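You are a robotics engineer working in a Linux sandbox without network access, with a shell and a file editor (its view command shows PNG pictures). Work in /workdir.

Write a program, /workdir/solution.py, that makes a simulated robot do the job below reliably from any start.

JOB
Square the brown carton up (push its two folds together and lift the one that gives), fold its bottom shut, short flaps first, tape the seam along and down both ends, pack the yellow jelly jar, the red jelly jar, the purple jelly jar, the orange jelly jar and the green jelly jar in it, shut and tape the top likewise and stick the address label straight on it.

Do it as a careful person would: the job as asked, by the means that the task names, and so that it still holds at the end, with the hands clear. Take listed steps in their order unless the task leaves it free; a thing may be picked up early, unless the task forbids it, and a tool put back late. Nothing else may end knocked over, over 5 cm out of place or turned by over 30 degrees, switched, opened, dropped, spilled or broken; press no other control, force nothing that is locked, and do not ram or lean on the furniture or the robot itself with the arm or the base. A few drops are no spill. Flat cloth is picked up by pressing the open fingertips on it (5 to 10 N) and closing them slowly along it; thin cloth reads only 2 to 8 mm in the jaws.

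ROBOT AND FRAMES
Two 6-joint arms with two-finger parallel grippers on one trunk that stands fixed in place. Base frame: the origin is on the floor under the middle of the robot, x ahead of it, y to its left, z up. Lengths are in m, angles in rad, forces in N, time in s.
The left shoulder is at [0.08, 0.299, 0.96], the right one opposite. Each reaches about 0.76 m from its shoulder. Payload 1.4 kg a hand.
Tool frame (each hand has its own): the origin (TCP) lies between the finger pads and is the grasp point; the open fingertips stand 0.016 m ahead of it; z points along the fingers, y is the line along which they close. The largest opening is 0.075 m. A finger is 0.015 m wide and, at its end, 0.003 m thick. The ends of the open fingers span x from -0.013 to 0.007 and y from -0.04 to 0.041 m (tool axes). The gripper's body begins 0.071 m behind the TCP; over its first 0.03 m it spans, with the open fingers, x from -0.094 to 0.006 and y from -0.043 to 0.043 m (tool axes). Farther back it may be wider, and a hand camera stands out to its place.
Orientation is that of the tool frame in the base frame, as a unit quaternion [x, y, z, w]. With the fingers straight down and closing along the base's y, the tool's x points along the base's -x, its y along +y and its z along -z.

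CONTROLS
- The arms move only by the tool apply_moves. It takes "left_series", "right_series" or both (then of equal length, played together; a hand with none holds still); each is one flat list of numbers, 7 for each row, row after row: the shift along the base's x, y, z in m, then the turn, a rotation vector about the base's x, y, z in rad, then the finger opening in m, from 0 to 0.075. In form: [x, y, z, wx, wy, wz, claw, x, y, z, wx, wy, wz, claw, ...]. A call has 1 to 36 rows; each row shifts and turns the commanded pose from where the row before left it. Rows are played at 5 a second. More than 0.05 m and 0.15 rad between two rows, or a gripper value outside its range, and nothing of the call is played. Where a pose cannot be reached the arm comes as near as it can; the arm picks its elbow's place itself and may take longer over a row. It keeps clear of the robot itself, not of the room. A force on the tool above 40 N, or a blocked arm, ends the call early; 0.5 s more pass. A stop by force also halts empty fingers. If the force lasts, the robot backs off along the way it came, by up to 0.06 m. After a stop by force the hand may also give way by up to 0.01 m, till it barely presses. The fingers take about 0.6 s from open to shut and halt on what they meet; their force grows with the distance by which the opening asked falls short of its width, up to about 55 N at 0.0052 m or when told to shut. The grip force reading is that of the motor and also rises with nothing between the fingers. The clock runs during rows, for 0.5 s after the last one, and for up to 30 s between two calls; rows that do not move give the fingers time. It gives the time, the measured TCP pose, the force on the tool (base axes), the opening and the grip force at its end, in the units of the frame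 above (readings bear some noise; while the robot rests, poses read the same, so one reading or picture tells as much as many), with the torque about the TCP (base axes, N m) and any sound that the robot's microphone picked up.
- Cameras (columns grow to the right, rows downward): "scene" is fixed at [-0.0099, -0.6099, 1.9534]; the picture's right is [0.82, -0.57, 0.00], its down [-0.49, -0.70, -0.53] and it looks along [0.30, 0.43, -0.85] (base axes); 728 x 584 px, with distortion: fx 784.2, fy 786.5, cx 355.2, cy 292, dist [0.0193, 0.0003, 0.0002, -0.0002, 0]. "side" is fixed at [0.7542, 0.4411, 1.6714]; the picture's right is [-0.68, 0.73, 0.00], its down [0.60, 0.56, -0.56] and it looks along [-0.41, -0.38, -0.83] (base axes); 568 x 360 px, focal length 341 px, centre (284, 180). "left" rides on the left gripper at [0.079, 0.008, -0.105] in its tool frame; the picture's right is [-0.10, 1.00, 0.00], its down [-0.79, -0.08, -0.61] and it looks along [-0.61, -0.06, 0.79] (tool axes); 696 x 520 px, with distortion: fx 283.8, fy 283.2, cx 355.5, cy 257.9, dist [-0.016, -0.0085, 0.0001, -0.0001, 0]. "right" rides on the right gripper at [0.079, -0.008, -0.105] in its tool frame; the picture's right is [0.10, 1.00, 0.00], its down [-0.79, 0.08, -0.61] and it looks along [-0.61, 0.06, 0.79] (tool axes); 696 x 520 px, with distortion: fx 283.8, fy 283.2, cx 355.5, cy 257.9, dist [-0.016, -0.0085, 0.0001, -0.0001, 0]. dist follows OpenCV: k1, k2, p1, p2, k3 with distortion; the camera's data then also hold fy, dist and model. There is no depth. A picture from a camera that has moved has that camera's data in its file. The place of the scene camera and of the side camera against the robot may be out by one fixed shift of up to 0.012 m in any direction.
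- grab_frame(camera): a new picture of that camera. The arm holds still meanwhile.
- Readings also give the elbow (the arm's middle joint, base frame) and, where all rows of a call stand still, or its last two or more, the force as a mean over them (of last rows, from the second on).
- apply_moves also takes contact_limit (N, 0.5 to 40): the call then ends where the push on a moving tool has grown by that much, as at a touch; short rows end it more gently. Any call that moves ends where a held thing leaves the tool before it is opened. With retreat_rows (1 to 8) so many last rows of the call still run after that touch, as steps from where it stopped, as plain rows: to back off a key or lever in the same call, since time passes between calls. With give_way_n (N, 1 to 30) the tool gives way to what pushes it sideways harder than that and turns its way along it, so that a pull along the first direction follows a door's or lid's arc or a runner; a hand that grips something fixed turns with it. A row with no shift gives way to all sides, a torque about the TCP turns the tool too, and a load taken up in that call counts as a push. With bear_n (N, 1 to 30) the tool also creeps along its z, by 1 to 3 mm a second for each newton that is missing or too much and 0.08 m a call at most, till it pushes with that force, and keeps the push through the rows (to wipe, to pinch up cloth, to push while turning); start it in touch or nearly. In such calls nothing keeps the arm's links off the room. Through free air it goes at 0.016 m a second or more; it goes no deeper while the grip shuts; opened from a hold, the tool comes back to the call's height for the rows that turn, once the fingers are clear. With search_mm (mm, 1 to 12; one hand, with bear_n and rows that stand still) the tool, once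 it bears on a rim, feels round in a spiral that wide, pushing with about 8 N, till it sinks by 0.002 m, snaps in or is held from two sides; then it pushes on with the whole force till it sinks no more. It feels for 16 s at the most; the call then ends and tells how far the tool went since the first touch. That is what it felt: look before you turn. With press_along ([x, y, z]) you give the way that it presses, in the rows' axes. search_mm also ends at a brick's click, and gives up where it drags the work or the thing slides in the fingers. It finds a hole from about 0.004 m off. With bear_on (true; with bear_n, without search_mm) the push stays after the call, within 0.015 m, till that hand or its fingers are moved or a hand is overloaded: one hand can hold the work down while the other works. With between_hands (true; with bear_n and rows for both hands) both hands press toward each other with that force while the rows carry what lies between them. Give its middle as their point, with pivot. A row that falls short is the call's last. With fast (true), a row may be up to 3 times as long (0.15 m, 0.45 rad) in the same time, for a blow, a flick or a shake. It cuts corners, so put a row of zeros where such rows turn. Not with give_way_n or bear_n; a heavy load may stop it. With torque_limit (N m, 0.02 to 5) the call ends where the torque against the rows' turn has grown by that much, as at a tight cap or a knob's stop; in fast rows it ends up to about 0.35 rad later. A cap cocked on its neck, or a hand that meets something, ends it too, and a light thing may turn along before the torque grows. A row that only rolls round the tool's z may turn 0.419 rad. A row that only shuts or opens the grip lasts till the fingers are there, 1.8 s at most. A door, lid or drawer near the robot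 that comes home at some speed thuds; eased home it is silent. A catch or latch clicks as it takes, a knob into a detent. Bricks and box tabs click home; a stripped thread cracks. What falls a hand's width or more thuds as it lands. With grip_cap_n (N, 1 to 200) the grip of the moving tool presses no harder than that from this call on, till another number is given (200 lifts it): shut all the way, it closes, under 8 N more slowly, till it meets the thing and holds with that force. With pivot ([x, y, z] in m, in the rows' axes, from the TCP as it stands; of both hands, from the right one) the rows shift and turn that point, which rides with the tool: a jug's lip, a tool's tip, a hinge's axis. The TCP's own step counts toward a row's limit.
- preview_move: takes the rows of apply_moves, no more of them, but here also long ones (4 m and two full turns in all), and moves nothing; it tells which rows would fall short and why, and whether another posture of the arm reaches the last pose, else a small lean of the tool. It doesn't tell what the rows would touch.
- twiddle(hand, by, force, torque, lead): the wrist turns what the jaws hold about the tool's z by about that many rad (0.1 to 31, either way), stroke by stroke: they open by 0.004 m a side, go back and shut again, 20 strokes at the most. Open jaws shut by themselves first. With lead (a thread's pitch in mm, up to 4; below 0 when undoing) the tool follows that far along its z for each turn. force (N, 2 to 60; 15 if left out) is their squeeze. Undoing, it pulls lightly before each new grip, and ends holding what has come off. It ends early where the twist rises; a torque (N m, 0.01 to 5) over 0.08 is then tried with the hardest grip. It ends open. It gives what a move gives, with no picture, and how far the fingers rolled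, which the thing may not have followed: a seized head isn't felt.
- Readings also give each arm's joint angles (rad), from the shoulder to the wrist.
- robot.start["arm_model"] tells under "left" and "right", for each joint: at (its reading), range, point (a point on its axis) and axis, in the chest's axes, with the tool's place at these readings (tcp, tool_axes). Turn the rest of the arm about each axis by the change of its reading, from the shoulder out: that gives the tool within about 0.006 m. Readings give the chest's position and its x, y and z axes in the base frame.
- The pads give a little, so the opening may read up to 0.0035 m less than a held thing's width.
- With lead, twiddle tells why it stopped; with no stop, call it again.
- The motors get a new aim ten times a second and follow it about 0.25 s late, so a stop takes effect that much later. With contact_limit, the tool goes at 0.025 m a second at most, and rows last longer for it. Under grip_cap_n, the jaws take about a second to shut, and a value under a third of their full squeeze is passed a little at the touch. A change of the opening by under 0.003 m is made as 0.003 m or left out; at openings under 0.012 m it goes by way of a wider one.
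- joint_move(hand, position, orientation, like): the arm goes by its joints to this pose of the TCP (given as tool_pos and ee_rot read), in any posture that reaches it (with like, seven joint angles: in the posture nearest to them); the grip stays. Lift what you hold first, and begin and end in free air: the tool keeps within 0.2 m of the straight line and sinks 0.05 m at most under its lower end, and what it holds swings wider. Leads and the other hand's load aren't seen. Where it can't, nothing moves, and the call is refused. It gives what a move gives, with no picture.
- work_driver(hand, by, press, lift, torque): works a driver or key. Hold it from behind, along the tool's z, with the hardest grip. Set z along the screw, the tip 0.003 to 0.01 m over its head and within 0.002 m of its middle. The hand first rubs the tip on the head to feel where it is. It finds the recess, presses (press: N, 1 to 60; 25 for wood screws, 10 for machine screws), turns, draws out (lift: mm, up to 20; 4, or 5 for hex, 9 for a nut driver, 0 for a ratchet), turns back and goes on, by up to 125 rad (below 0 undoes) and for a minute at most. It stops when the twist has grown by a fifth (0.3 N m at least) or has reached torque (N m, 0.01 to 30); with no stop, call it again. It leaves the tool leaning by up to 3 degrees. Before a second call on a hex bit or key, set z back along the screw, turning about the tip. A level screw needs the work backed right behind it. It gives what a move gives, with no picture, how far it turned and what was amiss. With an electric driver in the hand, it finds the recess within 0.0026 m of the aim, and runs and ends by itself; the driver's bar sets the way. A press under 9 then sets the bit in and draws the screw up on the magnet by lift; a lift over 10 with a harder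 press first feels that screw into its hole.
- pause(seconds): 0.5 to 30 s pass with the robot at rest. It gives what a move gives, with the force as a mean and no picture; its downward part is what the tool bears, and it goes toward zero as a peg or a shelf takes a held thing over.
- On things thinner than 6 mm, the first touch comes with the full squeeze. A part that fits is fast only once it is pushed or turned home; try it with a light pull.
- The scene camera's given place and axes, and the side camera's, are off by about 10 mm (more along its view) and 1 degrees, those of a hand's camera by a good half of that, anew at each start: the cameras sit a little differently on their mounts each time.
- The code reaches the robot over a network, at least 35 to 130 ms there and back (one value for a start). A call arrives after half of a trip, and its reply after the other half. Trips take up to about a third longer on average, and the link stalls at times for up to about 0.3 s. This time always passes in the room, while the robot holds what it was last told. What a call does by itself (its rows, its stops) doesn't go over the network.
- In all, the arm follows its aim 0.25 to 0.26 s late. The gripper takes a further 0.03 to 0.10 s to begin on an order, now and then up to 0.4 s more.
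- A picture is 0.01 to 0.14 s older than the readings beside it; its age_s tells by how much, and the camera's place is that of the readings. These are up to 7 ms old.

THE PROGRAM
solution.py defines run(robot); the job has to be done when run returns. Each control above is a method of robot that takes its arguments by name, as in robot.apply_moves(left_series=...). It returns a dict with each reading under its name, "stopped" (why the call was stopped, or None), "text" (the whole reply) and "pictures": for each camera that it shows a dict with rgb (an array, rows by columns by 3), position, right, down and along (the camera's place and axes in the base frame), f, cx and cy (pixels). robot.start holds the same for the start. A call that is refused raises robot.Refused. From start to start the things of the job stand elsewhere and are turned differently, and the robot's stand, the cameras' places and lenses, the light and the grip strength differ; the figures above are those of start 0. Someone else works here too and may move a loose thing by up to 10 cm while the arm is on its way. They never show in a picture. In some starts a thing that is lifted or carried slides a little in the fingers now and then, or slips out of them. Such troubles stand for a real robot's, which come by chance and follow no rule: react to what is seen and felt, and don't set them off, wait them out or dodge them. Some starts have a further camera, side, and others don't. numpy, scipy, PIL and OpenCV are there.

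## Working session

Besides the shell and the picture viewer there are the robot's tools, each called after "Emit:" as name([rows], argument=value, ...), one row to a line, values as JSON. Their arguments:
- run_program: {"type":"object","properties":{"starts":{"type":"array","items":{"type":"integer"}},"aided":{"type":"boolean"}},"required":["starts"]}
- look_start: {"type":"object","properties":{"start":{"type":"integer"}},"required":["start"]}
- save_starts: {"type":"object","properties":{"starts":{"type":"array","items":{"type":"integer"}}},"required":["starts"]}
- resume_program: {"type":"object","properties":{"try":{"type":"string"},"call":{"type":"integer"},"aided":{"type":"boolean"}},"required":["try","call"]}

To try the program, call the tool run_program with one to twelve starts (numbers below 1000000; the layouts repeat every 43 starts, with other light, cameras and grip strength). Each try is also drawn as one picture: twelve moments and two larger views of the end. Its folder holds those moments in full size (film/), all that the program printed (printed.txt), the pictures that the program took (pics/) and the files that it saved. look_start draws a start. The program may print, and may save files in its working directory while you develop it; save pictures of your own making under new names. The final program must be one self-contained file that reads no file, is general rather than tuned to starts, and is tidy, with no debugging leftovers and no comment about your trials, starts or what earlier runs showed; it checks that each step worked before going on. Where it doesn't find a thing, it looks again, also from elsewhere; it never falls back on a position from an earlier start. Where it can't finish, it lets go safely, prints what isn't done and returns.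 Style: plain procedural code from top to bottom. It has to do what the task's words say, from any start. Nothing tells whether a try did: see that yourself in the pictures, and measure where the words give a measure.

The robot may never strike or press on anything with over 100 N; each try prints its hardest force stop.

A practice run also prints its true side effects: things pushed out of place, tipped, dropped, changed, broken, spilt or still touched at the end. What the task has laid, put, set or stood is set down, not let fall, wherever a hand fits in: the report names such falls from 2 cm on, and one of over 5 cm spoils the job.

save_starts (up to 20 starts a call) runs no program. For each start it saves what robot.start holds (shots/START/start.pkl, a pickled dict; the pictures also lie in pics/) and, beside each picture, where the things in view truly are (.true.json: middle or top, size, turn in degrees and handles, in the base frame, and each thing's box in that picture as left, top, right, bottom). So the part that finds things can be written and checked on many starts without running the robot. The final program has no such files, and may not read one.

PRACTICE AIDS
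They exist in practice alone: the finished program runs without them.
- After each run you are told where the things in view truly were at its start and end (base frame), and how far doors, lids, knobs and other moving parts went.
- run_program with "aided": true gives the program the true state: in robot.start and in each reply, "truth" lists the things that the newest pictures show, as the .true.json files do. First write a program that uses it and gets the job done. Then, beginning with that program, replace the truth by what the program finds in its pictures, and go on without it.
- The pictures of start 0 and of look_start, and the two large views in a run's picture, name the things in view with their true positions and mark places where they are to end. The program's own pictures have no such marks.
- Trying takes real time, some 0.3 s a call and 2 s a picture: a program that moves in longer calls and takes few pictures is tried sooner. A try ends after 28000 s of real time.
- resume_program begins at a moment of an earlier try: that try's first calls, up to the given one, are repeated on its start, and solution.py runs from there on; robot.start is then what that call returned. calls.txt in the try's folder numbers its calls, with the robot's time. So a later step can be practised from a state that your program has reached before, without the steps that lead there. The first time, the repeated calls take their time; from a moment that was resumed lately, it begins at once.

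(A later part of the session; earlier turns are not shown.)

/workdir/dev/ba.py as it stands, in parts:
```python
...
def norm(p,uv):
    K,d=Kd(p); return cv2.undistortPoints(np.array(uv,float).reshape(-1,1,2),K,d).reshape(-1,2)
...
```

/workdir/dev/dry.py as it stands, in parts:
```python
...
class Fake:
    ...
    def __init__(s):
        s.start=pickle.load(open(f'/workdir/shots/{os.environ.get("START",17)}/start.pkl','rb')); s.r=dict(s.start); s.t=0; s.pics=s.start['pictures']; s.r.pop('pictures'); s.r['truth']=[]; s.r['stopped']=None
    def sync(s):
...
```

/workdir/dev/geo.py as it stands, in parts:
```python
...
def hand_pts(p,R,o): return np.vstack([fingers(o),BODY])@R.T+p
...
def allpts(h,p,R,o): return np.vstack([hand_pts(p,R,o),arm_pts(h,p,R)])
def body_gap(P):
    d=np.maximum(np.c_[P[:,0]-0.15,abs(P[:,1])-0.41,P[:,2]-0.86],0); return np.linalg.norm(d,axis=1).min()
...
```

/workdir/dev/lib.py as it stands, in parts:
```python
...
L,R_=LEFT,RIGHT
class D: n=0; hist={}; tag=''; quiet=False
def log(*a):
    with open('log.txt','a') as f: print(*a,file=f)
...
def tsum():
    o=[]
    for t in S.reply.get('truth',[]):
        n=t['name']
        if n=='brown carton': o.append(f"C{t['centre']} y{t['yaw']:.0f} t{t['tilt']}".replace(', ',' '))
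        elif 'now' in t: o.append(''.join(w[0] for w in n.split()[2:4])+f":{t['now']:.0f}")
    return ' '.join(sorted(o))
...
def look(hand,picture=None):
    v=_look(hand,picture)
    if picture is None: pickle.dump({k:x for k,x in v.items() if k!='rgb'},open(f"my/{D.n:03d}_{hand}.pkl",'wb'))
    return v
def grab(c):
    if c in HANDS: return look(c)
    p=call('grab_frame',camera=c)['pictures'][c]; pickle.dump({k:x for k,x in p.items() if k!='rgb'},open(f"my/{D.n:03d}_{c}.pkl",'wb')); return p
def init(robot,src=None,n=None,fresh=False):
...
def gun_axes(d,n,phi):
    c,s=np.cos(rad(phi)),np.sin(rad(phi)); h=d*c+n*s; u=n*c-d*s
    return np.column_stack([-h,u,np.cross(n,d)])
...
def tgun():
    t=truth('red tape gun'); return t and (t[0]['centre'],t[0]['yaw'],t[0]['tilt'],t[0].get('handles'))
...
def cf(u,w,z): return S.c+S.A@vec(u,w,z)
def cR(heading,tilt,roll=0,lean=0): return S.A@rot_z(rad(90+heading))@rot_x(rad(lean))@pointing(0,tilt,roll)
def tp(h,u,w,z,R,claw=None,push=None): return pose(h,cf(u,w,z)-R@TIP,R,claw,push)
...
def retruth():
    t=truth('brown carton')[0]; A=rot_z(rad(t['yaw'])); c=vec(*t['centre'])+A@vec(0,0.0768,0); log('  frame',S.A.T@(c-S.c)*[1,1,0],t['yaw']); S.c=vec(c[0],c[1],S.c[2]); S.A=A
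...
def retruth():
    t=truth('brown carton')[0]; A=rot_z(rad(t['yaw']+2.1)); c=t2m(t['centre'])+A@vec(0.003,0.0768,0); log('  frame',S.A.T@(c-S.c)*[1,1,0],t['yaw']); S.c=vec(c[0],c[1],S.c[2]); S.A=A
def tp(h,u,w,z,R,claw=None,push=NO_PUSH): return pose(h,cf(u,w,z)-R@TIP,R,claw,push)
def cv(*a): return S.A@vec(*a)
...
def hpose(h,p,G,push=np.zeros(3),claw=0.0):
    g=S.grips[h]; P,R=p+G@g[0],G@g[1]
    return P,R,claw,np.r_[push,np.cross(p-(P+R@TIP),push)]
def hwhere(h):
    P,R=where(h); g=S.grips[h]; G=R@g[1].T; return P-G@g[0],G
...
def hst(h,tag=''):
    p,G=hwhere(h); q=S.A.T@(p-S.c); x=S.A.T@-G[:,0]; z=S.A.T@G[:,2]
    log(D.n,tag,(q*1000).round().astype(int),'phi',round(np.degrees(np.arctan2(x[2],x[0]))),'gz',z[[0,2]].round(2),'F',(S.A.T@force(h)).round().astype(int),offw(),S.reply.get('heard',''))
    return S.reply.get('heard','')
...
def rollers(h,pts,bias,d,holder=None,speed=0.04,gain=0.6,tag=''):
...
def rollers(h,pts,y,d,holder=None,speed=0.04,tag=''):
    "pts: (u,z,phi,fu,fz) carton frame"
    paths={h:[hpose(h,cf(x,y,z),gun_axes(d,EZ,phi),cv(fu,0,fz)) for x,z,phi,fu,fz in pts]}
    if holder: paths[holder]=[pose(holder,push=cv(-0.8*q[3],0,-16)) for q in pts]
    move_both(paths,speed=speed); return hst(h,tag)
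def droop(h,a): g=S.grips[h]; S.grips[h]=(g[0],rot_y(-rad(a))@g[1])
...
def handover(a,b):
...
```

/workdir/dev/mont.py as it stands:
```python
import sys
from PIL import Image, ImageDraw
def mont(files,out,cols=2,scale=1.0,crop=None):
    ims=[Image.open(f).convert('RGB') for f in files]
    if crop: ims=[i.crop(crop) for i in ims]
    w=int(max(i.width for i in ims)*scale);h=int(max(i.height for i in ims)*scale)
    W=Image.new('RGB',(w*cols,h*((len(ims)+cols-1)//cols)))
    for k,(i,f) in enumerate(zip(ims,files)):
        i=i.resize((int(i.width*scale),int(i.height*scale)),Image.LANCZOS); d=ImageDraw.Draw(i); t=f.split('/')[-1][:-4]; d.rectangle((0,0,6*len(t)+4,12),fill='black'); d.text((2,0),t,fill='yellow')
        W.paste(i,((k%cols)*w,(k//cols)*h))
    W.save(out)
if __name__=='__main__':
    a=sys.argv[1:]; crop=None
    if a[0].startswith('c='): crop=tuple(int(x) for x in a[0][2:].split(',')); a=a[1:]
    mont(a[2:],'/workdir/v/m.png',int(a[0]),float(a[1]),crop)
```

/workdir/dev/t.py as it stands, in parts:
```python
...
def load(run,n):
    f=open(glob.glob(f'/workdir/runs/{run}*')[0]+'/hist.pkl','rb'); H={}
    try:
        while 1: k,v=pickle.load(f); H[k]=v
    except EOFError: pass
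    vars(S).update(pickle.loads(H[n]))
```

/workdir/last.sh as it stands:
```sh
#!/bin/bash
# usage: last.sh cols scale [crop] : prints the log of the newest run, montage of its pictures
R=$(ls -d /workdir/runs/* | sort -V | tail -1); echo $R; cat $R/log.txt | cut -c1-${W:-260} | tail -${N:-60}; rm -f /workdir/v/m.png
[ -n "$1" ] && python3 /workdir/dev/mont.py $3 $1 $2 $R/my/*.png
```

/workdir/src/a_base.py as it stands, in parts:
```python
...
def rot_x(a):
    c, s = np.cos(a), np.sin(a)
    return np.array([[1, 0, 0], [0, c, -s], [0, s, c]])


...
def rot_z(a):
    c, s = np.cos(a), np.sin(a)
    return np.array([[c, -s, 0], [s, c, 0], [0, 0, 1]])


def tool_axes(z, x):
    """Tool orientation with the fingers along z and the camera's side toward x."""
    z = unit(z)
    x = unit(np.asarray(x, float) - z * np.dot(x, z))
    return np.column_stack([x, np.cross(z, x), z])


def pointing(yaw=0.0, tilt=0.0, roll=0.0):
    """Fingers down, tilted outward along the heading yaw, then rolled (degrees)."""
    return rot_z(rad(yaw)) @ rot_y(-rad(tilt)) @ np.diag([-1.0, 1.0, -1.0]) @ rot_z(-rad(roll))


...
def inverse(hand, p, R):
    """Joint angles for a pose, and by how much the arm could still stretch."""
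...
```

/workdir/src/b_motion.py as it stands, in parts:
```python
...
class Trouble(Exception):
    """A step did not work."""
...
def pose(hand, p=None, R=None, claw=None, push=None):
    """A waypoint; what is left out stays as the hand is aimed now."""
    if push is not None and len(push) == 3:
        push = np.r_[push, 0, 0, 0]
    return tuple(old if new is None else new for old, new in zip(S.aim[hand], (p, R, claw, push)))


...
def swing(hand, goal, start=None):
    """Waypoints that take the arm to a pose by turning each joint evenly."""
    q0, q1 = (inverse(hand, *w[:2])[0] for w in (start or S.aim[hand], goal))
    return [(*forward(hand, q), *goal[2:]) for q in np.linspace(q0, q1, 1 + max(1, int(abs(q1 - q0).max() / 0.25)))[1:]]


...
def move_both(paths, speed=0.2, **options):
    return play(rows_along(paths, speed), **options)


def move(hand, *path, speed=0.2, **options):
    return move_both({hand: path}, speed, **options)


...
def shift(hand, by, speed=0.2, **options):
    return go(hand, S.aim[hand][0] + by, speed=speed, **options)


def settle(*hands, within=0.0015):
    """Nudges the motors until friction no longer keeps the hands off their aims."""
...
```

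View /workdir/v/m.png

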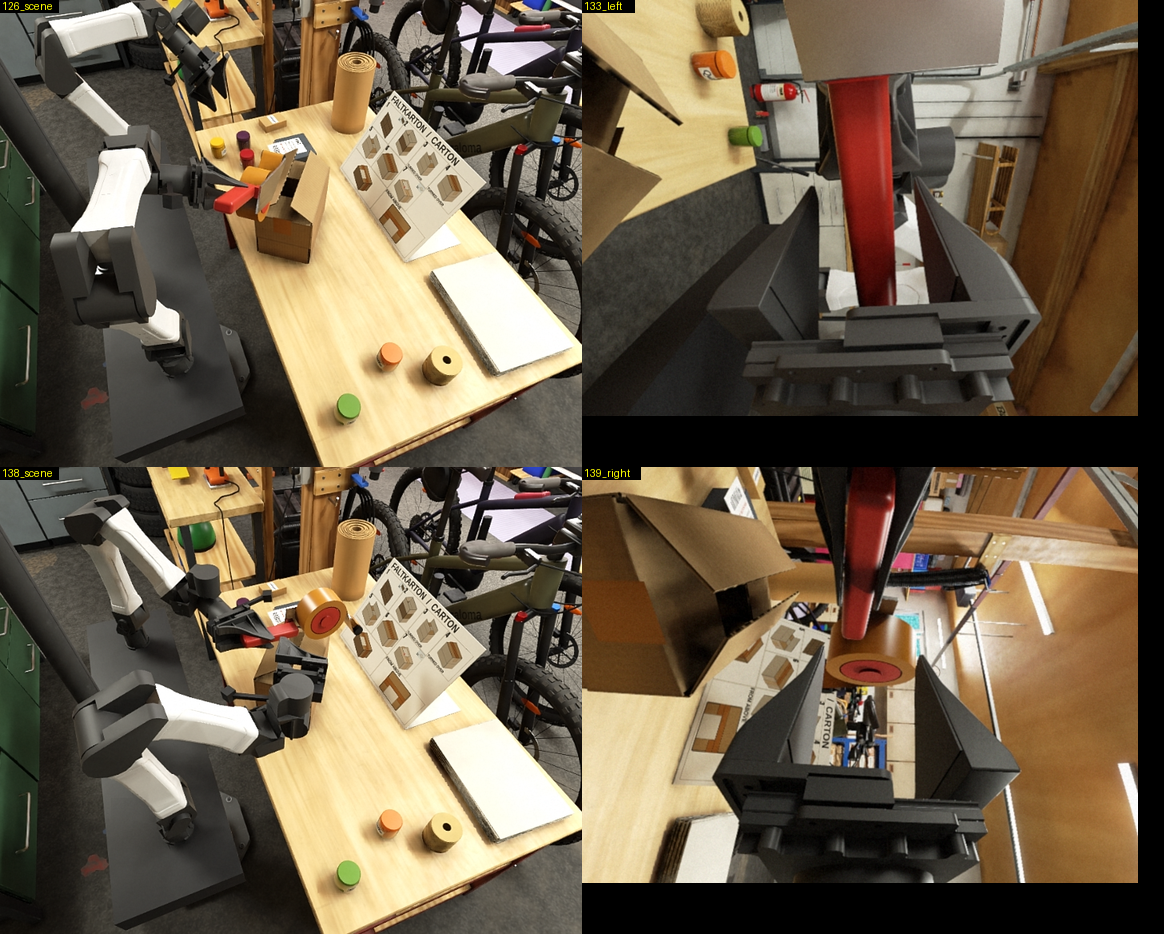

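```bash
cd /workdir && cat >> dev/lib.py <<'E'
def strip(h,end,stop,phi=118):
    o=L if h==R_ else R_; d=-end*S.A[:,0]
    def r(*p,y=0,**k): return rollers(h,[(end*x,z,ph,-end*fu,-fz) for x,z,ph,fu,fz in p],y,d,o,**k)
    for y in (0,0.008,-0.008,0.016,-0.016):
        r((0.135,-0.04,phi,0,0),y=y,tag='off'); settle(h)
        if r((0.125,-0.04,phi,0,0),(0.124,-0.038,phi,6,0),y=y,tag='press') or r((0.124,-0.028,phi,6,0),y=y,tag='up'): break
    else: raise Trouble('no start')
    r((0.124,-0.012,phi,6,0),y=y,tag='up')
    for z in (-0.004,0.002,0.008):
        r((0.124,z,phi,5,0),y=y,tag='up')
        if (hwhere(h)[0]-S.c)[2]>-0.012: break
    r((0.124,0.008,phi,1,0),(0.122,0.026,phi+4,0,0),y=y,tag='over'); settle(h,within=0.003)
    r((0.108,0.024,phi+4,0,0),(0.108,0.0145,phi+4,0,1),(0.106,0.0145,phi+4,0,5),y=y,tag='top')
    for x in np.arange(0.08,stop-0.001,-0.03): r((x,0.0145,phi+4,0,5),y=y,tag='top')
    for ph in (130,136,142):
        if r((stop,0.0145,ph,0,4),y=y,tag='tilt')=='snap': break
    r((stop,0.04,132,0,0),y=y,tag='lift'); r((stop+0.03,0.09,135,0,0),y=y,tag="back"); r((stop+0.04,0.15,150,0,0),y=y,tag="back")
E
cat > solution.py <<'E'
import sys; sys.path.insert(0,'/workdir/dev')
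from lib import *
@main
def run(robot):
    init(robot,'092',106); D.quiet=True; u=S.A[:,0]; droop(R_,3.3)
    strip(R_,1,0.02)
    move(L,pose(L,push=NO_PUSH),tp(L,-0.065,0,0.06,S.aim[L][1]),speed=0.05)
    move(L,*swing(L,pose(L,vec(0.33,0.3,1.05),pointing(-40,45,0),0.06)))
    grab('scene'); log(tsum())
    handover(R_,L); grab('scene'); retruth(); u=S.A[:,0]
    G=gun_axes(u,EZ,115)
    move(L,*swing(L,hpose(L,cf(-0.16,0,0.06),G)),hpose(L,cf(-0.15,0,-0.04),G)); hst(L,'hover')
    Q=cR(90,35,0)
    move(R_,*swing(R_,tp(R_,0.075,0,0.06,Q,0.04))); grab(R_); move(R_,tp(R_,0.075,0,0.008,Q),tp(R_,0.075,0,0.004,Q,0.04,cv(0,0,-16)),speed=0.05)
    strip(L,-1,-0.04,115)
    move(R_,pose(R_,push=NO_PUSH),tp(R_,0.085,0,0.06,Q),tp(R_,0.16,0,0.16,Q),speed=0.08); grab(R_); grab('scene'); grab('side')
E
python3 dev/dry.py
```

```text
26] phi 63 gz [-0.   -0.03] F [0 1 0] None 
113 off [138  -5 -41] phi 62 gz [-0.   -0.01] F [0 1 0] None 
114 press [127  -3 -36] phi 63 gz [ 0.   -0.03] F [0 1 0] None 
115 up [127  -3 -27] phi 63 gz [ 0.   -0.03] F [0 1 0] None 
116 off [137  18 -41] phi 62 gz [-0.01 -0.01] F [0 1 0] None 
117 press [127  22 -36] phi 63 gz [-0.   -0.03] F [0 1 0] None 
118 up [127  22 -26] phi 63 gz [-0.   -0.03] F [0 1 0] None 
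119 off [137 -13 -40] phi 62 gz [-0.   -0.01] F [0 1 0] None 
120 press [127 -11 -37] phi 63 gz [ 0.   -0.03] F [0 1 0] None 
121 up [127 -11 -27] phi 63 gz [ 0.   -0.03] F [0 1 0] None 
Traceback (most recent call last):
  File "/workdir/dev/lib.py", line 74, in run
    try: f(robot)
         ~^^^^^^^
  File "<string>", line 6, in run
  File "/workdir/dev/lib.py", line 234, in strip
    else: raise Trouble('no start')
          ^^^^^^^^^^^^^^^^^^^^^^^^^
lib.Trouble: no start


dry: calls 121 time 18
```

```bash
cd /workdir && sed -i "s/s.r\['stopped'\]=None/s.r['stopped']=None; s.r['heard']='rip'/" dev/dry.py && python3 dev/dry.py
```

```text
dry: calls 160 time 85
```

Emit:
resume_program(try="runs/092_start17", call=106, aided=true)

```text
start 17: the program ran to its end; ended at 272 s after 60 calls; force stops 0; side effects: pc gun is still touched; picture: runs/095_start17/film.png
truly, at the start (base frame, m): brown carton middle [0.445, 0.085, 0.742], turned -90.0 degrees; jelly jar middle [0.331, 0.439, 0.772], turned 65.0 degrees; brown carton inside top [0.4, 0.085, 0.818], turned -90.0 degrees; jelly jar middle [0.409, 0.342, 0.772], turned -115.0 degrees; jelly jar middle [0.426, 0.441, 0.772], turned -154.0 degrees; jelly jar middle [0.51, -0.43, 0.772], turned -110.0 degrees; jelly jar middle [0.369, -0.496, 0.772], turned 27.0 degrees; address label middle [0.54, 0.305, 0.815], turned -90.0 degrees; red tape gun middle [0.489, -0.303, 0.769], turned 5.0 degrees; parcel twine middle [0.61, -0.49, 0.778], turned -90.0 degrees; brown carton right bottom flap middle [0.36, -0.1, 0.744], turned to -0.0 degrees (shut 90.0, open 0.0); gift tag box middle [0.57, 0.535, 0.755], turned -82.0 degrees; brown carton right wall middle [0.445, -0.1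, 0.744], turned to 2.0 degrees (shut 90.0, open 0.0); brown carton back bottom flap middle [0.356, -0.065, 0.751], turned to 0.0 degrees (shut 90.0, open 0.0); brown carton back wall middle [0.445, -0.065, 0.751], turned to 178.0 degrees (shut 90.0, open 0.0); label feeder middle [0.566, 0.305, 0.777], turned -90.0 degrees
truly, at the end (base frame, m): brown carton middle [0.39, 0.076, 0.866], turned -117.0 degrees; jelly jar middle [0.331, 0.439, 0.772], turned 65.0 degrees; brown carton inside top [0.459, 0.042, 0.911], turned -117.0 degrees; jelly jar middle [0.409, 0.342, 0.772], turned -115.0 degrees; jelly jar middle [0.426, 0.441, 0.772], turned -154.0 degrees; jelly jar middle [0.51, -0.43, 0.772], turned -110.0 degrees; jelly jar middle [0.369, -0.496, 0.772], turned 27.0 degrees; address label middle [0.54, 0.305, 0.815], turned -90.0 degrees; red tape gun middle [0.512, 0.17, 1.103], turned -115.0 degrees; brown carton right bottom flap middle [0.425, -0.025, 0.913], turned to 89.9 degrees (shut 90.0, open 0.0); brown carton right wall middle [0.408, -0.059, 0.866], turned to 89.1 degrees (shut 90.0, open 0.0); brown carton front bottom flap middle [0.424, 0.059, 0.917], turned to 90.2 degrees (shut 90.0, open 0.0); brown carton back bottom flap middle [0.492, 0.022, 0.917], turned to 90.1 degrees (shut 90.0, open 0.0); brown carton back wall middle [0.526, 0.005, 0.866], turned to 90.9 degrees (shut 90.0, open 0.0); brown carton left bottom flap middle [0.491, 0.107, 0.913], turned to 89.9 degrees (shut 90.0, open 0.0); brown carton right top flap middle [0.408, -0.058, 0.782], turned to 1.3 degrees (shut 90.0, open 0.0)
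truly, parts that move: brown carton right bottom flap turns from 90 (shut) to 0 (open) degrees: -0 at the start, -0 to 89.9 on the way, 89.9 at the end; brown carton right wall turns from 90 (shut) to 0 (open) degrees: 2 at the start, 2 to 89.1 on the way, 89.1 at the end; brown carton back bottom flap turns from 90 (shut) to 0 (open) degrees: 0 at the start, 0 to 90.1 on the way, 90.1 at the end; brown carton back wall turns from 90 (shut) to 0 (open) degrees: 178 at the start, 90.9 to 178 on the way, 90.9 at the end; brown carton left bottom flap turns from 90 (shut) to 0 (open) degrees: 89.8 at the start, 89.6 to 89.9 on the way, 89.9 at the end; brown carton front bottom flap turns from 90 (shut) to 0 (open) degrees: 90.1 at the start, 89 to 90.2 on the way, 90.2 at the end; brown carton left wall turns from 90 (shut) to 0 (open) degrees: 88.9 at the start, 88.9 to 89.1 on the way, 89.1 at the end; brown carton left top flap turns from 90 (shut) to 0 (open) degrees: -1.3 at the start, -1.3 to -1.3 on the way, -1.3 at the end
```

```bash
cd /workdir && W=110 ./last.sh 3 0.7
```

```text
/workdir/runs/095_start17
107 off [134   5 -39] phi 62 gz [-0.01 -0.01] F [-2 -1 -4] ([0.005, 0.004], -129.0, 49.0, 90) 
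108 press [126  -5 -44] phi 62 gz [-0.    0.02] F [ 9  2 -6] ([0.003, 0.002], -129.0, 50.0, 90) rip
109 up [126  -5 -21] phi 63 gz [-0.    0.02] F [ 6  0 -7] ([0.003, 0.001], -129.0, 50.0, 90) rip
110 up [120  -4  -6] phi 61 gz [-0.    0.02] F [ 1  0 -3] ([0.002, 0.002], -129.0, 50.0, 90) rip
111 over [119   0  24] phi 58 gz [-0.01  0.01] F [-1  1 -4] ([-0.0, 0.001], -129.0, 51.0, 89) 
113 top [136 -12 -19] phi 66 gz [0.01 0.05] F [-1  0 -2] ([-0.006, -0.0], -129.0, 60.0, 86) 
114 top [125 -11 -31] phi 69 gz [0.02 0.04] F [ 4  1 -6] ([-0.004, 0.0], -129.0, 60.0, 87) snap
115 top [124 -10 -46] phi 75 gz [0.04 0.04] F [ 6  0 -5] ([-0.002, 0.004], -129.0, 63.0, 87) rip
116 top [118  -9 -56] phi 80 gz [0.05 0.03] F [11  2 -6] ([-0.012, -0.008], -126.0, 67.0, 88) 
117 tilt [115  -7 -70] phi 74 gz [0.05 0.04] F [ 4 -1 -3] ([-0.011, -0.007], -126.0, 62.0, 88) 
118 tilt [113  -4 -80] phi 69 gz [0.07 0.02] F [ 4  0 -2] ([-0.013, -0.01], -125.0, 58.0, 89) 
119 tilt [107  -1 -88] phi 63 gz [0.07 0.  ] F [ 3 -3 -3] ([-0.015, -0.016], -124.0, 55.0, 90) 
120 lift [ 96   5 -22] phi 67 gz [ 0.05 -0.02] F [10  2 -6] ([-0.043, -0.049], -118.0, 48.0, 92) 
121 back [53  1 83] phi 46 gz [-0. -0.] F [-1  0 -6] ([-0.057, -0.068], -117.0, 51.0, 89) snap
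122 back [ 57  -2 148] phi 30 gz [0. 0.] F [-3 -2 -3] ([-0.063, -0.078], -117.0, 52.0, 89) 
C[0.39 0.076 0.866] y-117 t90 bb:87 fb:89 ft:-0 lb:90 lw:89 rb:90 rw:89
grip [-0.24   0.028  0.005] [-0.424 -0.038  0.78 ] 0.0218
  frame [-0.031  0.022 -0.   ] -117.0
139 hover [-151   -4  -41] phi 115 gz [ 0.   -0.01] F [-1  1 -1] ([-0.009, -0.015], -117.0, -110.0, 87) 
143 off [-137   -4  -45] phi 116 gz [ 0.   -0.02] F [-3  5 -3] ([-0.008, -0.013], -117.0, -111.0, 87) 
146 press [-134    4  -39] phi 114 gz [-0.02  0.01] F [-7  0 -4] ([-0.006, -0.013], -117.0, -106.0, 86) rip
147 up [-133    2  -18] phi 114 gz [-0.02  0.  ] F [-7  0 -6] ([-0.007, -0.014], -117.0, -106.0, 86) rip
148 up [-132    2   -8] phi 114 gz [-0.02  0.  ] F [-9  4 -3] ([-0.007, -0.014], -117.0, -106.0, 86) 
149 over [-119    1   28] phi 119 gz [0.   0.01] F [ 3 -4 -7] ([-0.006, -0.013], -117.0, -108.0, 86) 
151 top [-112   -2    7] phi 119 gz [-0.01 -0.02] F [ 0 -2 -2] ([-0.008, -0.013], -117.0, -110.0, 87) rip
152 top [-90   0   8] phi 118 gz [-0.02 -0.01] F [-1  1  2] ([-0.007, -0.012], -117.0, -110.0, 87) rip
153 top [-59   0   8] phi 119 gz [-0.02 -0.02] F [-2  2  1] ([-0.007, -0.012], -117.0, -110.0, 87) rip
154 top [-29   0   8] phi 118 gz [-0.02 -0.01] F [-2  2  2] ([-0.007, -0.013], -117.0, -109.0, 87) rip
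155 top [ 1 -1  8] phi 118 gz [-0.02 -0.01] F [-2  1  1] ([-0.006, -0.012], -117.0, -110.0, 87) rip
156 top [31  0  9] phi 119 gz [-0.01 -0.01] F [-1  2  2] ([-0.007, -0.012], -117.0, -110.0, 87) rip
157 tilt [37 -3  6] phi 129 gz [-0.01 -0.02] F [1 1 1] ([-0.007, -0.012], -117.0, -112.0, 88) 
158 tilt [36 -2 14] phi 134 gz [0.01 0.01] F [-1 -1  3] ([-0.007, -0.013], -117.0, -112.0, 86) 
159 tilt [34  5 24] phi 139 gz [0.02 0.05] F [-2  1  4] ([-0.007, -0.012], -117.0, -113.0, 85) 
160 lift [39 -1 38] phi 133 gz [-0.   -0.01] F [ 0 -1 -8] ([-0.01, -0.013], -117.0, -115.0, 89) 
161 back [ 9  0 89] phi 135 gz [0. 0.] F [ 1 -2 -5] ([-0.01, -0.013], -117.0, -114.0, 88) snap
162 back [  1   0 149] phi 150 gz [-0.   -0.01] F [ 2 -1 -5] ([-0.012, -0.014], -117.0, -115.0, 89) 
```

View /workdir/v/m.png

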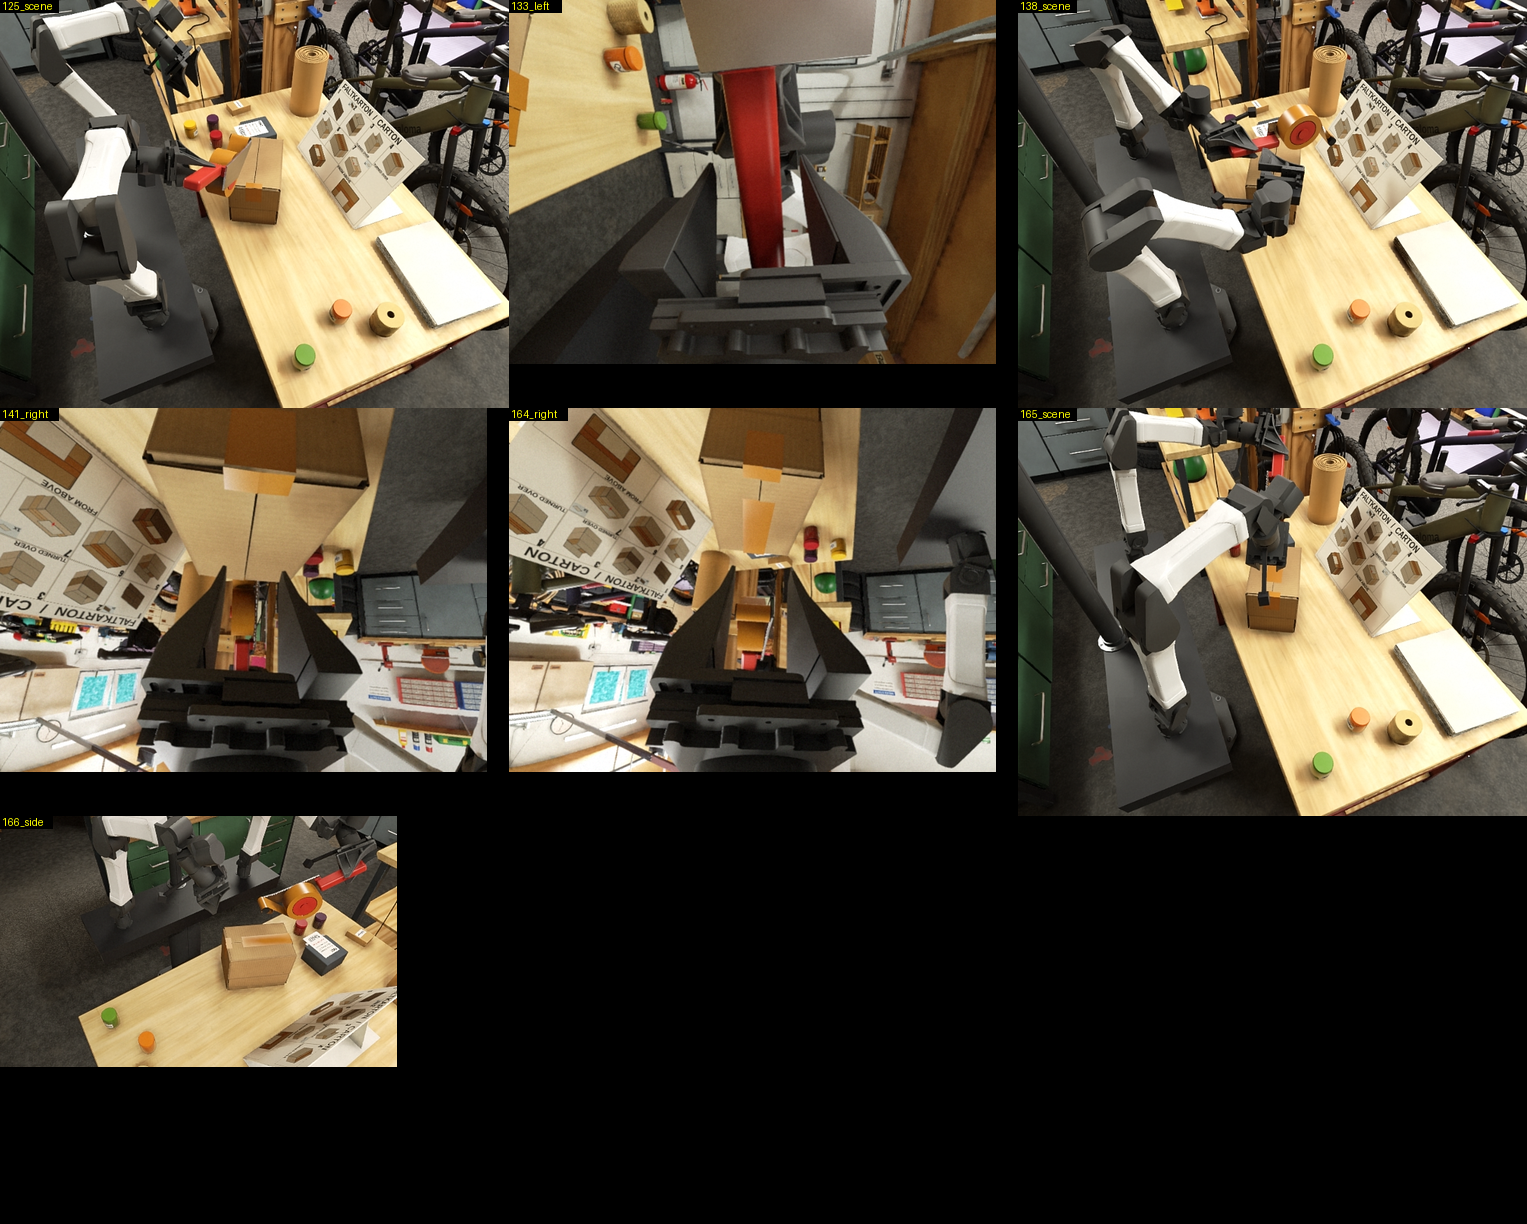

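```bash
cd /workdir
cat > dev/search4.py <<'E'
import sys; sys.path.insert(0,'/workdir/dev')
from geo import *
S.errors={h:np.zeros(12) for h in HANDS}
def res(h,p,R):
    q,st=inverse(h,p,R); return min((q-JOINT_LOW).min(),(JOINT_HIGH-q).min(),8*st-0.1)
def grip(h,th,beta,rho):
    "carton-aligned frame (u,w,z); th: pointing toward +w from down; rho=0: flat side to the wall"
    n=EX*(-1 if h==L else 1); t=vec(0,np.sin(rad(th)),-np.cos(rad(th))); z=t*np.cos(rad(beta))-n*np.sin(rad(beta))
    return tool_axes(z,-n)@rot_z(rad(rho))
def test(h,c,az,th0,beta,rho,turn_,z0,z1):
    A=rot_z(rad(az)); n=A[:,0]*(-1 if h==L else 1); o=0.04 if rho in(0,180) else 0; m=9; cl=9; bg=9
    for f,z in ((0,z0),(0,0.21),(0.5,0.23),(1,0.21),(1,z1)):
        R=A@grip(h,th0-turn_*f,beta,rho); p=vec(*c,T+z)+n*0.1135-R@TIP; m=min(m,res(h,p,R))
        if m<0: return m,0,0,0
        P=allpts(h,p,R,o); bg=min(bg,body_gap(P)); far=np.linalg.norm(P-p,axis=1)>0.05; cl=min(cl,(P[far,2]-T).min())
    P=hand_pts(p,R,o)-p-R@TIP; d=np.linalg.norm(P,axis=1); wall=((P@n)+0.008)[(d>0.03)&(d<0.15)].min()
    return m,cl,bg,wall
if __name__=='__main__':
  for az in (-126,-105):
   for name,turn_,z0,z1 in (('step1',90,0.13,0.08),('step2',65,0.08,0.085),('step2/90',90,0.08,0.055)):
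    for h in HANDS:
        out=[]
        for th in range(25,101,10):
            for beta in (30,40,50,60):
                for rho in (0,90,180,270):
                    m,cl,bg,wall=test(h,(0.44,0.03),az,th,beta,rho,turn_,z0,z1)
                    if m>0 and wall>0.003: out.append((round(min(m,(cl-0.04)*6,bg*6),2),th,beta,rho,round(m,2),round(cl,3),round(wall,3)))
        print(az,name,h,*[tuple(map(float,o)) for o in sorted(out)[::-1][:3]])
E
time python3 dev/search4.py
```

```text
-126 step1 left
-126 step1 right (0.09, 65.0, 40.0, 270.0, 0.37, 0.054, 0.01) (0.04, 75.0, 40.0, 270.0, 0.34, 0.046, 0.01) (0.02, 65.0, 50.0, 270.0, 0.26, 0.043, 0.013)
-126 step2 left
-126 step2 right (0.09, 45.0, 40.0, 270.0, 0.41, 0.055, 0.01) (0.09, 25.0, 40.0, 90.0, 0.15, 0.054, 0.01) (0.07, 35.0, 40.0, 270.0, 0.45, 0.051, 0.01)
-126 step2/90 left
-126 step2/90 right (-0.14, 25.0, 60.0, 180.0, 0.31, 0.017, 0.006) (-0.15, 35.0, 60.0, 180.0, 0.29, 0.014, 0.006) (-0.16, 65.0, 40.0, 270.0, 0.36, 0.014, 0.01)
-105 step1 left
-105 step1 right (0.09, 65.0, 40.0, 270.0, 0.33, 0.054, 0.01) (0.04, 75.0, 40.0, 270.0, 0.14, 0.046, 0.01) (0.02, 65.0, 50.0, 270.0, 0.32, 0.043, 0.013)
-105 step2 left (-0.02, 75.0, 60.0, 180.0, 0.01, 0.036, 0.006) (-0.07, 65.0, 40.0, 0.0, 0.07, 0.028, 0.009) (-0.08, 85.0, 50.0, 0.0, 0.06, 0.026, 0.014)
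-105 step2 right (0.09, 45.0, 40.0, 270.0, 0.47, 0.055, 0.01) (0.07, 35.0, 40.0, 270.0, 0.28, 0.051, 0.01) (0.02, 45.0, 50.0, 270.0, 0.46, 0.043, 0.013)
-105 step2/90 left
-105 step2/90 right (-0.14, 25.0, 60.0, 180.0, 0.11, 0.017, 0.006) (-0.15, 35.0, 60.0, 180.0, 0.26, 0.014, 0.006) (-0.16, 65.0, 40.0, 270.0, 0.18, 0.014, 0.01)
real	0m10.137s
user	0m9.626s
sys	0m0.202s
```

```bash
cd /workdir && cat > dev/search4.py <<'E'
import sys; sys.path.insert(0,'/workdir/dev')
from geo import *
S.errors={h:np.zeros(12) for h in HANDS}
def res(h,p,R):
    q,st=inverse(h,p,R); return min((q-JOINT_LOW).min(),(JOINT_HIGH-q).min(),8*st-0.1)
def grip(h,th,beta,rho):
    "carton-aligned frame (u,w,z); th: pointing toward +w from down; rho=0: flat side to the wall"
    n=EX*(-1 if h==L else 1); t=vec(0,np.sin(rad(th)),-np.cos(rad(th))); z=t*np.cos(rad(beta))-n*np.sin(rad(beta))
    return tool_axes(z,-n)@rot_z(rad(rho))
def test(h,path,th0,beta,rho):
    o=0.04 if rho in(0,180) else 0; m=9; cl=9; bg=9; W=[]
    for f,x,z,az in path:
        A=rot_z(rad(az)); n=A[:,0]*(-1 if h==L else 1)
        R=A@grip(h,th0-f,beta,rho); p=vec(x,0.0,T+z)+n*0.1135-R@TIP; m=min(m,res(h,p,R)); W.append((p,R))
        if m<0: return m,0,0,0
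    for p,R in W:
        P=allpts(h,p,R,o); bg=min(bg,body_gap(P)); far=np.linalg.norm(P-p,axis=1)>0.09; cl=min(cl,(P[far,2]-T).min())
    P=hand_pts(p,R,o)-p-R@TIP; d=np.linalg.norm(P,axis=1); wall=((P@n)+0.008)[(d>0.03)&(d<0.15)].min()
    return m,cl,bg,wall
if __name__=='__main__':
  for x in (0.43,0.39):
   for name,path in (('step1',((0,0.44,0.13,-126),(0,0.44,0.18,-120),(45,x,0.2,-100),(90,x,0.17,-90),(90,x,0.08,-90))),
                     ('step2/60',((0,x,0.085,-90),(0,x,0.13,-90),(60,x,0.13,-90),(60,x,0.09,-90))),
                     ('step2/90',((0,x,0.09,-90),(0,x,0.13,-90),(45,x,0.16,-90),(90,x,0.13,-90),(90,x,0.055,-90))),
                     ('yaw',((0,x,0.075,-90),(0,x,0.1,-108),(0,0.44,0.1,-126),(0,0.44,0.075,-126)))):
    for h in HANDS:
        out=[]
        for th in range(5,111,10):
            for beta in (30,40,50,60):
                for rho in (0,90,180,270):
                    m,cl,bg,wall=test(h,path,th,beta,rho)
                    if m>0 and wall>0.003: out.append((round(min(m,(cl-0.04)*6,bg*6),2),th,beta,rho,round(m,2),round(cl,3)))
        print(x,name,h,*[tuple(map(float,o)) for o in sorted(out)[::-1][:3]])
E
time python3 dev/search4.py
```

```text
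0.43 step1 left (0.12, 85.0, 40.0, 0.0, 0.26, 0.06) (0.08, 75.0, 40.0, 0.0, 0.31, 0.053) (0.04, 75.0, 40.0, 90.0, 0.22, 0.046)
0.43 step1 right (0.04, 75.0, 40.0, 270.0, 0.22, 0.046) (0.02, 65.0, 50.0, 270.0, 0.08, 0.043) (-0.05, 65.0, 60.0, 270.0, 0.05, 0.031)
0.43 step2/60 left (0.12, 45.0, 40.0, 90.0, 0.35, 0.06) (0.08, 35.0, 50.0, 90.0, 0.19, 0.053) (0.08, 35.0, 40.0, 90.0, 0.08, 0.064)
0.43 step2/60 right (0.12, 45.0, 40.0, 270.0, 0.35, 0.06) (0.08, 35.0, 50.0, 270.0, 0.19, 0.053) (0.08, 35.0, 40.0, 270.0, 0.08, 0.064)
0.43 step2/90 left (-0.1, 65.0, 40.0, 90.0, 0.08, 0.024) (-0.11, 65.0, 40.0, 0.0, 0.13, 0.021) (-0.14, 65.0, 50.0, 90.0, 0.19, 0.017)
0.43 step2/90 right (-0.1, 65.0, 40.0, 270.0, 0.08, 0.024) (-0.11, 65.0, 40.0, 0.0, 0.13, 0.021) (-0.14, 65.0, 50.0, 270.0, 0.19, 0.017)
0.43 yaw left (0.19, 35.0, 40.0, 90.0, 0.33, 0.071) (0.06, 45.0, 40.0, 90.0, 0.58, 0.05) (0.06, 25.0, 40.0, 90.0, 0.06, 0.093)
0.43 yaw right (0.34, 15.0, 40.0, 270.0, 0.51, 0.108) (0.34, 5.0, 40.0, 270.0, 0.59, 0.096) (0.3, 15.0, 50.0, 270.0, 0.39, 0.096)
0.39 step1 left (0.12, 85.0, 40.0, 0.0, 0.26, 0.06) (0.09, 65.0, 40.0, 90.0, 0.14, 0.054) (0.08, 75.0, 40.0, 0.0, 0.31, 0.053)
0.39 step1 right (0.09, 65.0, 40.0, 270.0, 0.14, 0.054) (0.04, 75.0, 40.0, 270.0, 0.23, 0.046) (0.02, 65.0, 50.0, 270.0, 0.17, 0.043)
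0.39 step2/60 left (0.15, 35.0, 40.0, 90.0, 0.26, 0.064) (0.12, 45.0, 40.0, 90.0, 0.45, 0.06) (0.08, 35.0, 50.0, 90.0, 0.36, 0.053)
0.39 step2/60 right (0.15, 35.0, 40.0, 270.0, 0.26, 0.064) (0.12, 45.0, 40.0, 270.0, 0.45, 0.06) (0.08, 35.0, 50.0, 270.0, 0.36, 0.053)
0.39 step2/90 left (-0.1, 65.0, 40.0, 90.0, 0.22, 0.024) (-0.14, 65.0, 50.0, 90.0, 0.2, 0.017) (-0.15, 55.0, 40.0, 0.0, 0.16, 0.015)
0.39 step2/90 right (-0.1, 65.0, 40.0, 270.0, 0.22, 0.024) (-0.14, 65.0, 50.0, 270.0, 0.2, 0.017) (-0.15, 55.0, 40.0, 0.0, 0.16, 0.015)
0.39 yaw left (0.19, 35.0, 40.0, 90.0, 0.33, 0.071) (0.06, 45.0, 40.0, 90.0, 0.45, 0.05) (0.06, 25.0, 40.0, 90.0, 0.06, 0.093)
0.39 yaw right (0.34, 15.0, 40.0, 270.0, 0.51, 0.108) (0.34, 5.0, 40.0, 270.0, 0.59, 0.096) (0.3, 15.0, 50.0, 270.0, 0.39, 0.096)
real	0m9.645s
user	0m9.652s
sys	0m0.084s
```

```bash
cd /workdir && cat >> dev/lib.py <<'E'
def putgun():
    G=rot_z(rad(7)); c=vec(0.6532,-0.3208,T+0.03)
    move(R_,*swing(R_,hpose(R_,c+EZ*0.12,G)),hpose(R_,c+EZ*0.02,G)); settle(R_); move(R_,hpose(R_,c+EZ*0.002,G),speed=0.04)
    S.load[R_]=NO_LOAD; move(R_,pose(R_),pose(R_)); move(R_,*[pose(R_,claw=0.05)]*3); shift(R_,-S.aim[R_][1][:,2]*0.1,speed=0.1); S.trim[R_]=np.zeros(6)
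def sqgrip(h,th,beta,rho):
    n=EX*(-1 if h==L else 1); t=vec(0,np.sin(rad(th)),-np.cos(rad(th))); z=t*np.cos(rad(beta))-n*np.sin(rad(beta))
    return tool_axes(z,-n)@rot_z(rad(rho))
def squeeze(c,A,grips,f=0,gap=0,claws={}):
    "c axle centre, A carton axes; grips: tool axes in the carton frame"
    out={}
    for h,Rg in grips.items():
        n=A[:,0]*(-1 if h==L else 1); R=A@Rg; out[h]=pose(h,c+n*(0.1135+0.003+gap)-R@TIP,R,claws.get(h,0.0),-f*n)
    return out
def paths(*steps): return {h:[s[h] for s in steps] for h in steps[0]}
E
cat > solution.py <<'E'
import sys; sys.path.insert(0,'/workdir/dev')
from lib import *
@main
def run(robot):
    init(robot,'095',166); D.quiet=True
    move(R_,*swing(R_,pose(R_,vec(0.33,-0.3,1.05),pointing(40,45,0),0.06)))
    handover(L,R_); move(L,*swing(L,pose(L,vec(0.36,0.3,1.0),pointing(-40,45,0),0.0))); putgun(); grab('scene'); log(tgun()); retruth(); D.quiet=False
    g={L:sqgrip(L,75,40,90),R_:sqgrip(R_,70,40,270)}; c=cf(0,0,-0.05); A=S.A
    pre=squeeze(c+EZ*0.06,A,g,gap=0.04); move_both({h:swing(h,pre[h]) for h in HANDS})
    move_both(paths(squeeze(c,A,g,gap=0.02)),speed=0.1); settle(L,R_)
    move_both(paths(squeeze(c,A,g),squeeze(c,A,g,7),squeeze(c,A,g,7)),speed=0.04); grab('scene')
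    st=lambda a,x,y,z,az,f=7,gap=0: squeeze(vec(x,y,T+z),rot_z(rad(az))@rot_x(-rad(a)),g,f,gap)
    az=np.degrees(np.arctan2(A[1,0],A[0,0]))
    move_both(paths(st(0,c[0],c[1],0.18,az)),speed=0.06)
    move_both(paths(st(22,0.45,0.02,0.2,(az-100)/2),st(45,0.45,0,0.2,-100)),speed=0.06); grab('scene')
    move_both(paths(st(68,0.45,0,0.19,-92),st(90,0.46,0,0.15,-90)),speed=0.06); grab('scene')
    move_both(paths(st(90,0.47,0,0.078,-90)),speed=0.05)
    move_both(paths(st(90,0.47,0,0.078,-90,0),st(90,0.47,0,0.078,-90,0,0.02),st(90,0.45,0,0.16,-90,0,0.04)),speed=0.05); grab('scene'); grab('side')
E
python3 dev/dry.py
```

```text
  !reserve right -0.13 [0.11 1.12 0.68 1.67 0.71 0.24]
0.866] e[-1 1 0] r0 F[1 0 0] o0 g0 heard:rip 
#187 [37] L[0.504 0.17 0.865] e[-3 -3 0] r1 F[0 0 1] o0 g0 R[0.401 -0.052 0.871] e[0 5 5] r2 F[1 0 0] o0 g0 heard:rip 
#189 [39] L[0.504 0.17 0.918] e[-3 -3 0] r1 F[0 0 1] o0 g0 R[0.401 -0.052 0.924] e[0 5 5] r1 F[1 0 0] o0 g0 heard:rip 
#190 [42] L[0.463 0.123 0.946] e[-3 -3 1] r1 F[0 0 1] o0 g0 R[0.421 -0.121 0.947] e[-2 3 1] r1 F[1 0 0] o0 g0 heard:rip 
  !reserve right -0.13 [0.11 1.12 0.68 1.67 0.71 0.24]
Traceback (most recent call last):
  File "/workdir/dev/lib.py", line 74, in run
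    try: f(robot)
         ~^^^^^^^
  File "<string>", line 16, in run
  File "/workdir/src/b_motion.py", line 150, in move_both
    return play(rows_along(paths, speed), **options)
  File "/workdir/dev/lib.py", line 40, in play
    if reserve(h,*m[:2])<-0.08: raise Trouble('reach')
                                ^^^^^^^^^^^^^^^^^^^^^^
lib.Trouble: reach


dry: calls 191 time 42
```

```bash
cd /workdir && sed -i 's/sqgrip(L,75,40,90),R_:sqgrip(R_,70,40,270)/sqgrip(L,80,40,90),R_:sqgrip(R_,76,40,270)/; s/0.45,0.02,0.2/0.44,0.02,0.2/; s/45,0.45,0,/45,0.44,0,/; s/68,0.45/68,0.43/; s/90,0.4[567]/90,0.435/g' solution.py && python3 dev/dry.py
```

```text
dry: calls 197 time 50
```

Emit:
resume_program(try="runs/095_start17", call=166, aided=true)

```text
start 17: the program ran to its end; ended at 339 s after 39 calls; force stops 0; side effects: none; picture: runs/096_start17/film.png
truly, at the start (base frame, m): brown carton middle [0.445, 0.085, 0.742], turned -90.0 degrees; jelly jar middle [0.331, 0.439, 0.772], turned 65.0 degrees; brown carton inside top [0.4, 0.085, 0.818], turned -90.0 degrees; jelly jar middle [0.409, 0.342, 0.772], turned -115.0 degrees; jelly jar middle [0.426, 0.441, 0.772], turned -154.0 degrees; jelly jar middle [0.51, -0.43, 0.772], turned -110.0 degrees; jelly jar middle [0.369, -0.496, 0.772], turned 27.0 degrees; address label middle [0.54, 0.305, 0.815], turned -90.0 degrees; red tape gun middle [0.489, -0.303, 0.769], turned 5.0 degrees; parcel twine middle [0.61, -0.49, 0.778], turned -90.0 degrees; brown carton right bottom flap middle [0.36, -0.1, 0.744], turned to -0.0 degrees (shut 90.0, open 0.0); gift tag box middle [0.57, 0.535, 0.755], turned -82.0 degrees; brown carton right wall middle [0.445, -0.1, 0.744], turned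 to 2.0 degrees (shut 90.0, open 0.0); brown carton back bottom flap middle [0.356, -0.065, 0.751], turned to 0.0 degrees (shut 90.0, open 0.0); brown carton back wall middle [0.445, -0.065, 0.751], turned to 178.0 degrees (shut 90.0, open 0.0); label feeder middle [0.566, 0.305, 0.777], turned -90.0 degrees
truly, at the end (base frame, m): brown carton middle [0.425, -0.008, 0.895], turned -81.0 degrees; jelly jar middle [0.331, 0.439, 0.772], turned 65.0 degrees; brown carton inside top [0.469, -0.001, 0.819], turned -81.0 degrees; jelly jar middle [0.411, 0.297, 0.765], turned 122.0 degrees; jelly jar middle [0.426, 0.441, 0.772], turned -154.0 degrees; jelly jar middle [0.51, -0.43, 0.772], turned -110.0 degrees; jelly jar middle [0.369, -0.496, 0.772], turned 27.0 degrees; address label middle [0.54, 0.305, 0.815], turned -90.0 degrees; brown carton left wall middle [0.408, 0.102, 0.818], turned to 89.1 degrees (shut 90.0, open 0.0); brown carton right wall middle [0.443, -0.119, 0.819], turned to 89.1 degrees (shut 90.0, open 0.0); brown carton left top flap middle [0.324, 0.089, 0.818], turned to -1.2 degrees (shut 90.0, open 0.0); brown carton left bottom flap middle [0.46, 0.071, 0.819], turned to 89.8 degrees (shut 90.0, open 0.0); brown carton right top flap middle [0.359, -0.132, 0.819], turned to 1.2 degrees (shut 90.0, open 0.0); brown carton right bottom flap middle [0.483, -0.074, 0.818], turned to 89.8 degrees (shut 90.0, open 0.0); brown carton front bottom flap middle [0.475, 0.0, 0.857], turned to 90.1 degrees (shut 90.0, open 0.0); brown carton front top flap middle [0.337, -0.022, 0.895], turned to 1.0 degrees (shut 90.0, open 0.0)
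truly, parts that move: brown carton right bottom flap turns from 90 (shut) to 0 (open) degrees: -0 at the start, -0 to 89.9 on the way, 89.8 at the end; brown carton right wall turns from 90 (shut) to 0 (open) degrees: 2 at the start, 2 to 89.1 on the way, 89.1 at the end; brown carton back bottom flap turns from 90 (shut) to 0 (open) degrees: 0 at the start, 0 to 90.1 on the way, 90 at the end; brown carton back wall turns from 90 (shut) to 0 (open) degrees: 178 at the start, 90.9 to 178 on the way, 90.9 at the end; brown carton left bottom flap turns from 90 (shut) to 0 (open) degrees: 89.8 at the start, 89.6 to 89.9 on the way, 89.8 at the end; brown carton front bottom flap turns from 90 (shut) to 0 (open) degrees: 90.1 at the start, 89 to 90.2 on the way, 90.1 at the end; brown carton left wall turns from 90 (shut) to 0 (open) degrees: 88.9 at the start, 88.9 to 89.1 on the way, 89.1 at the end; brown carton left top flap turns from 90 (shut) to 0 (open) degrees: -1.3 at the start, -1.3 to -1.2 on the way, -1.2 at the end
```

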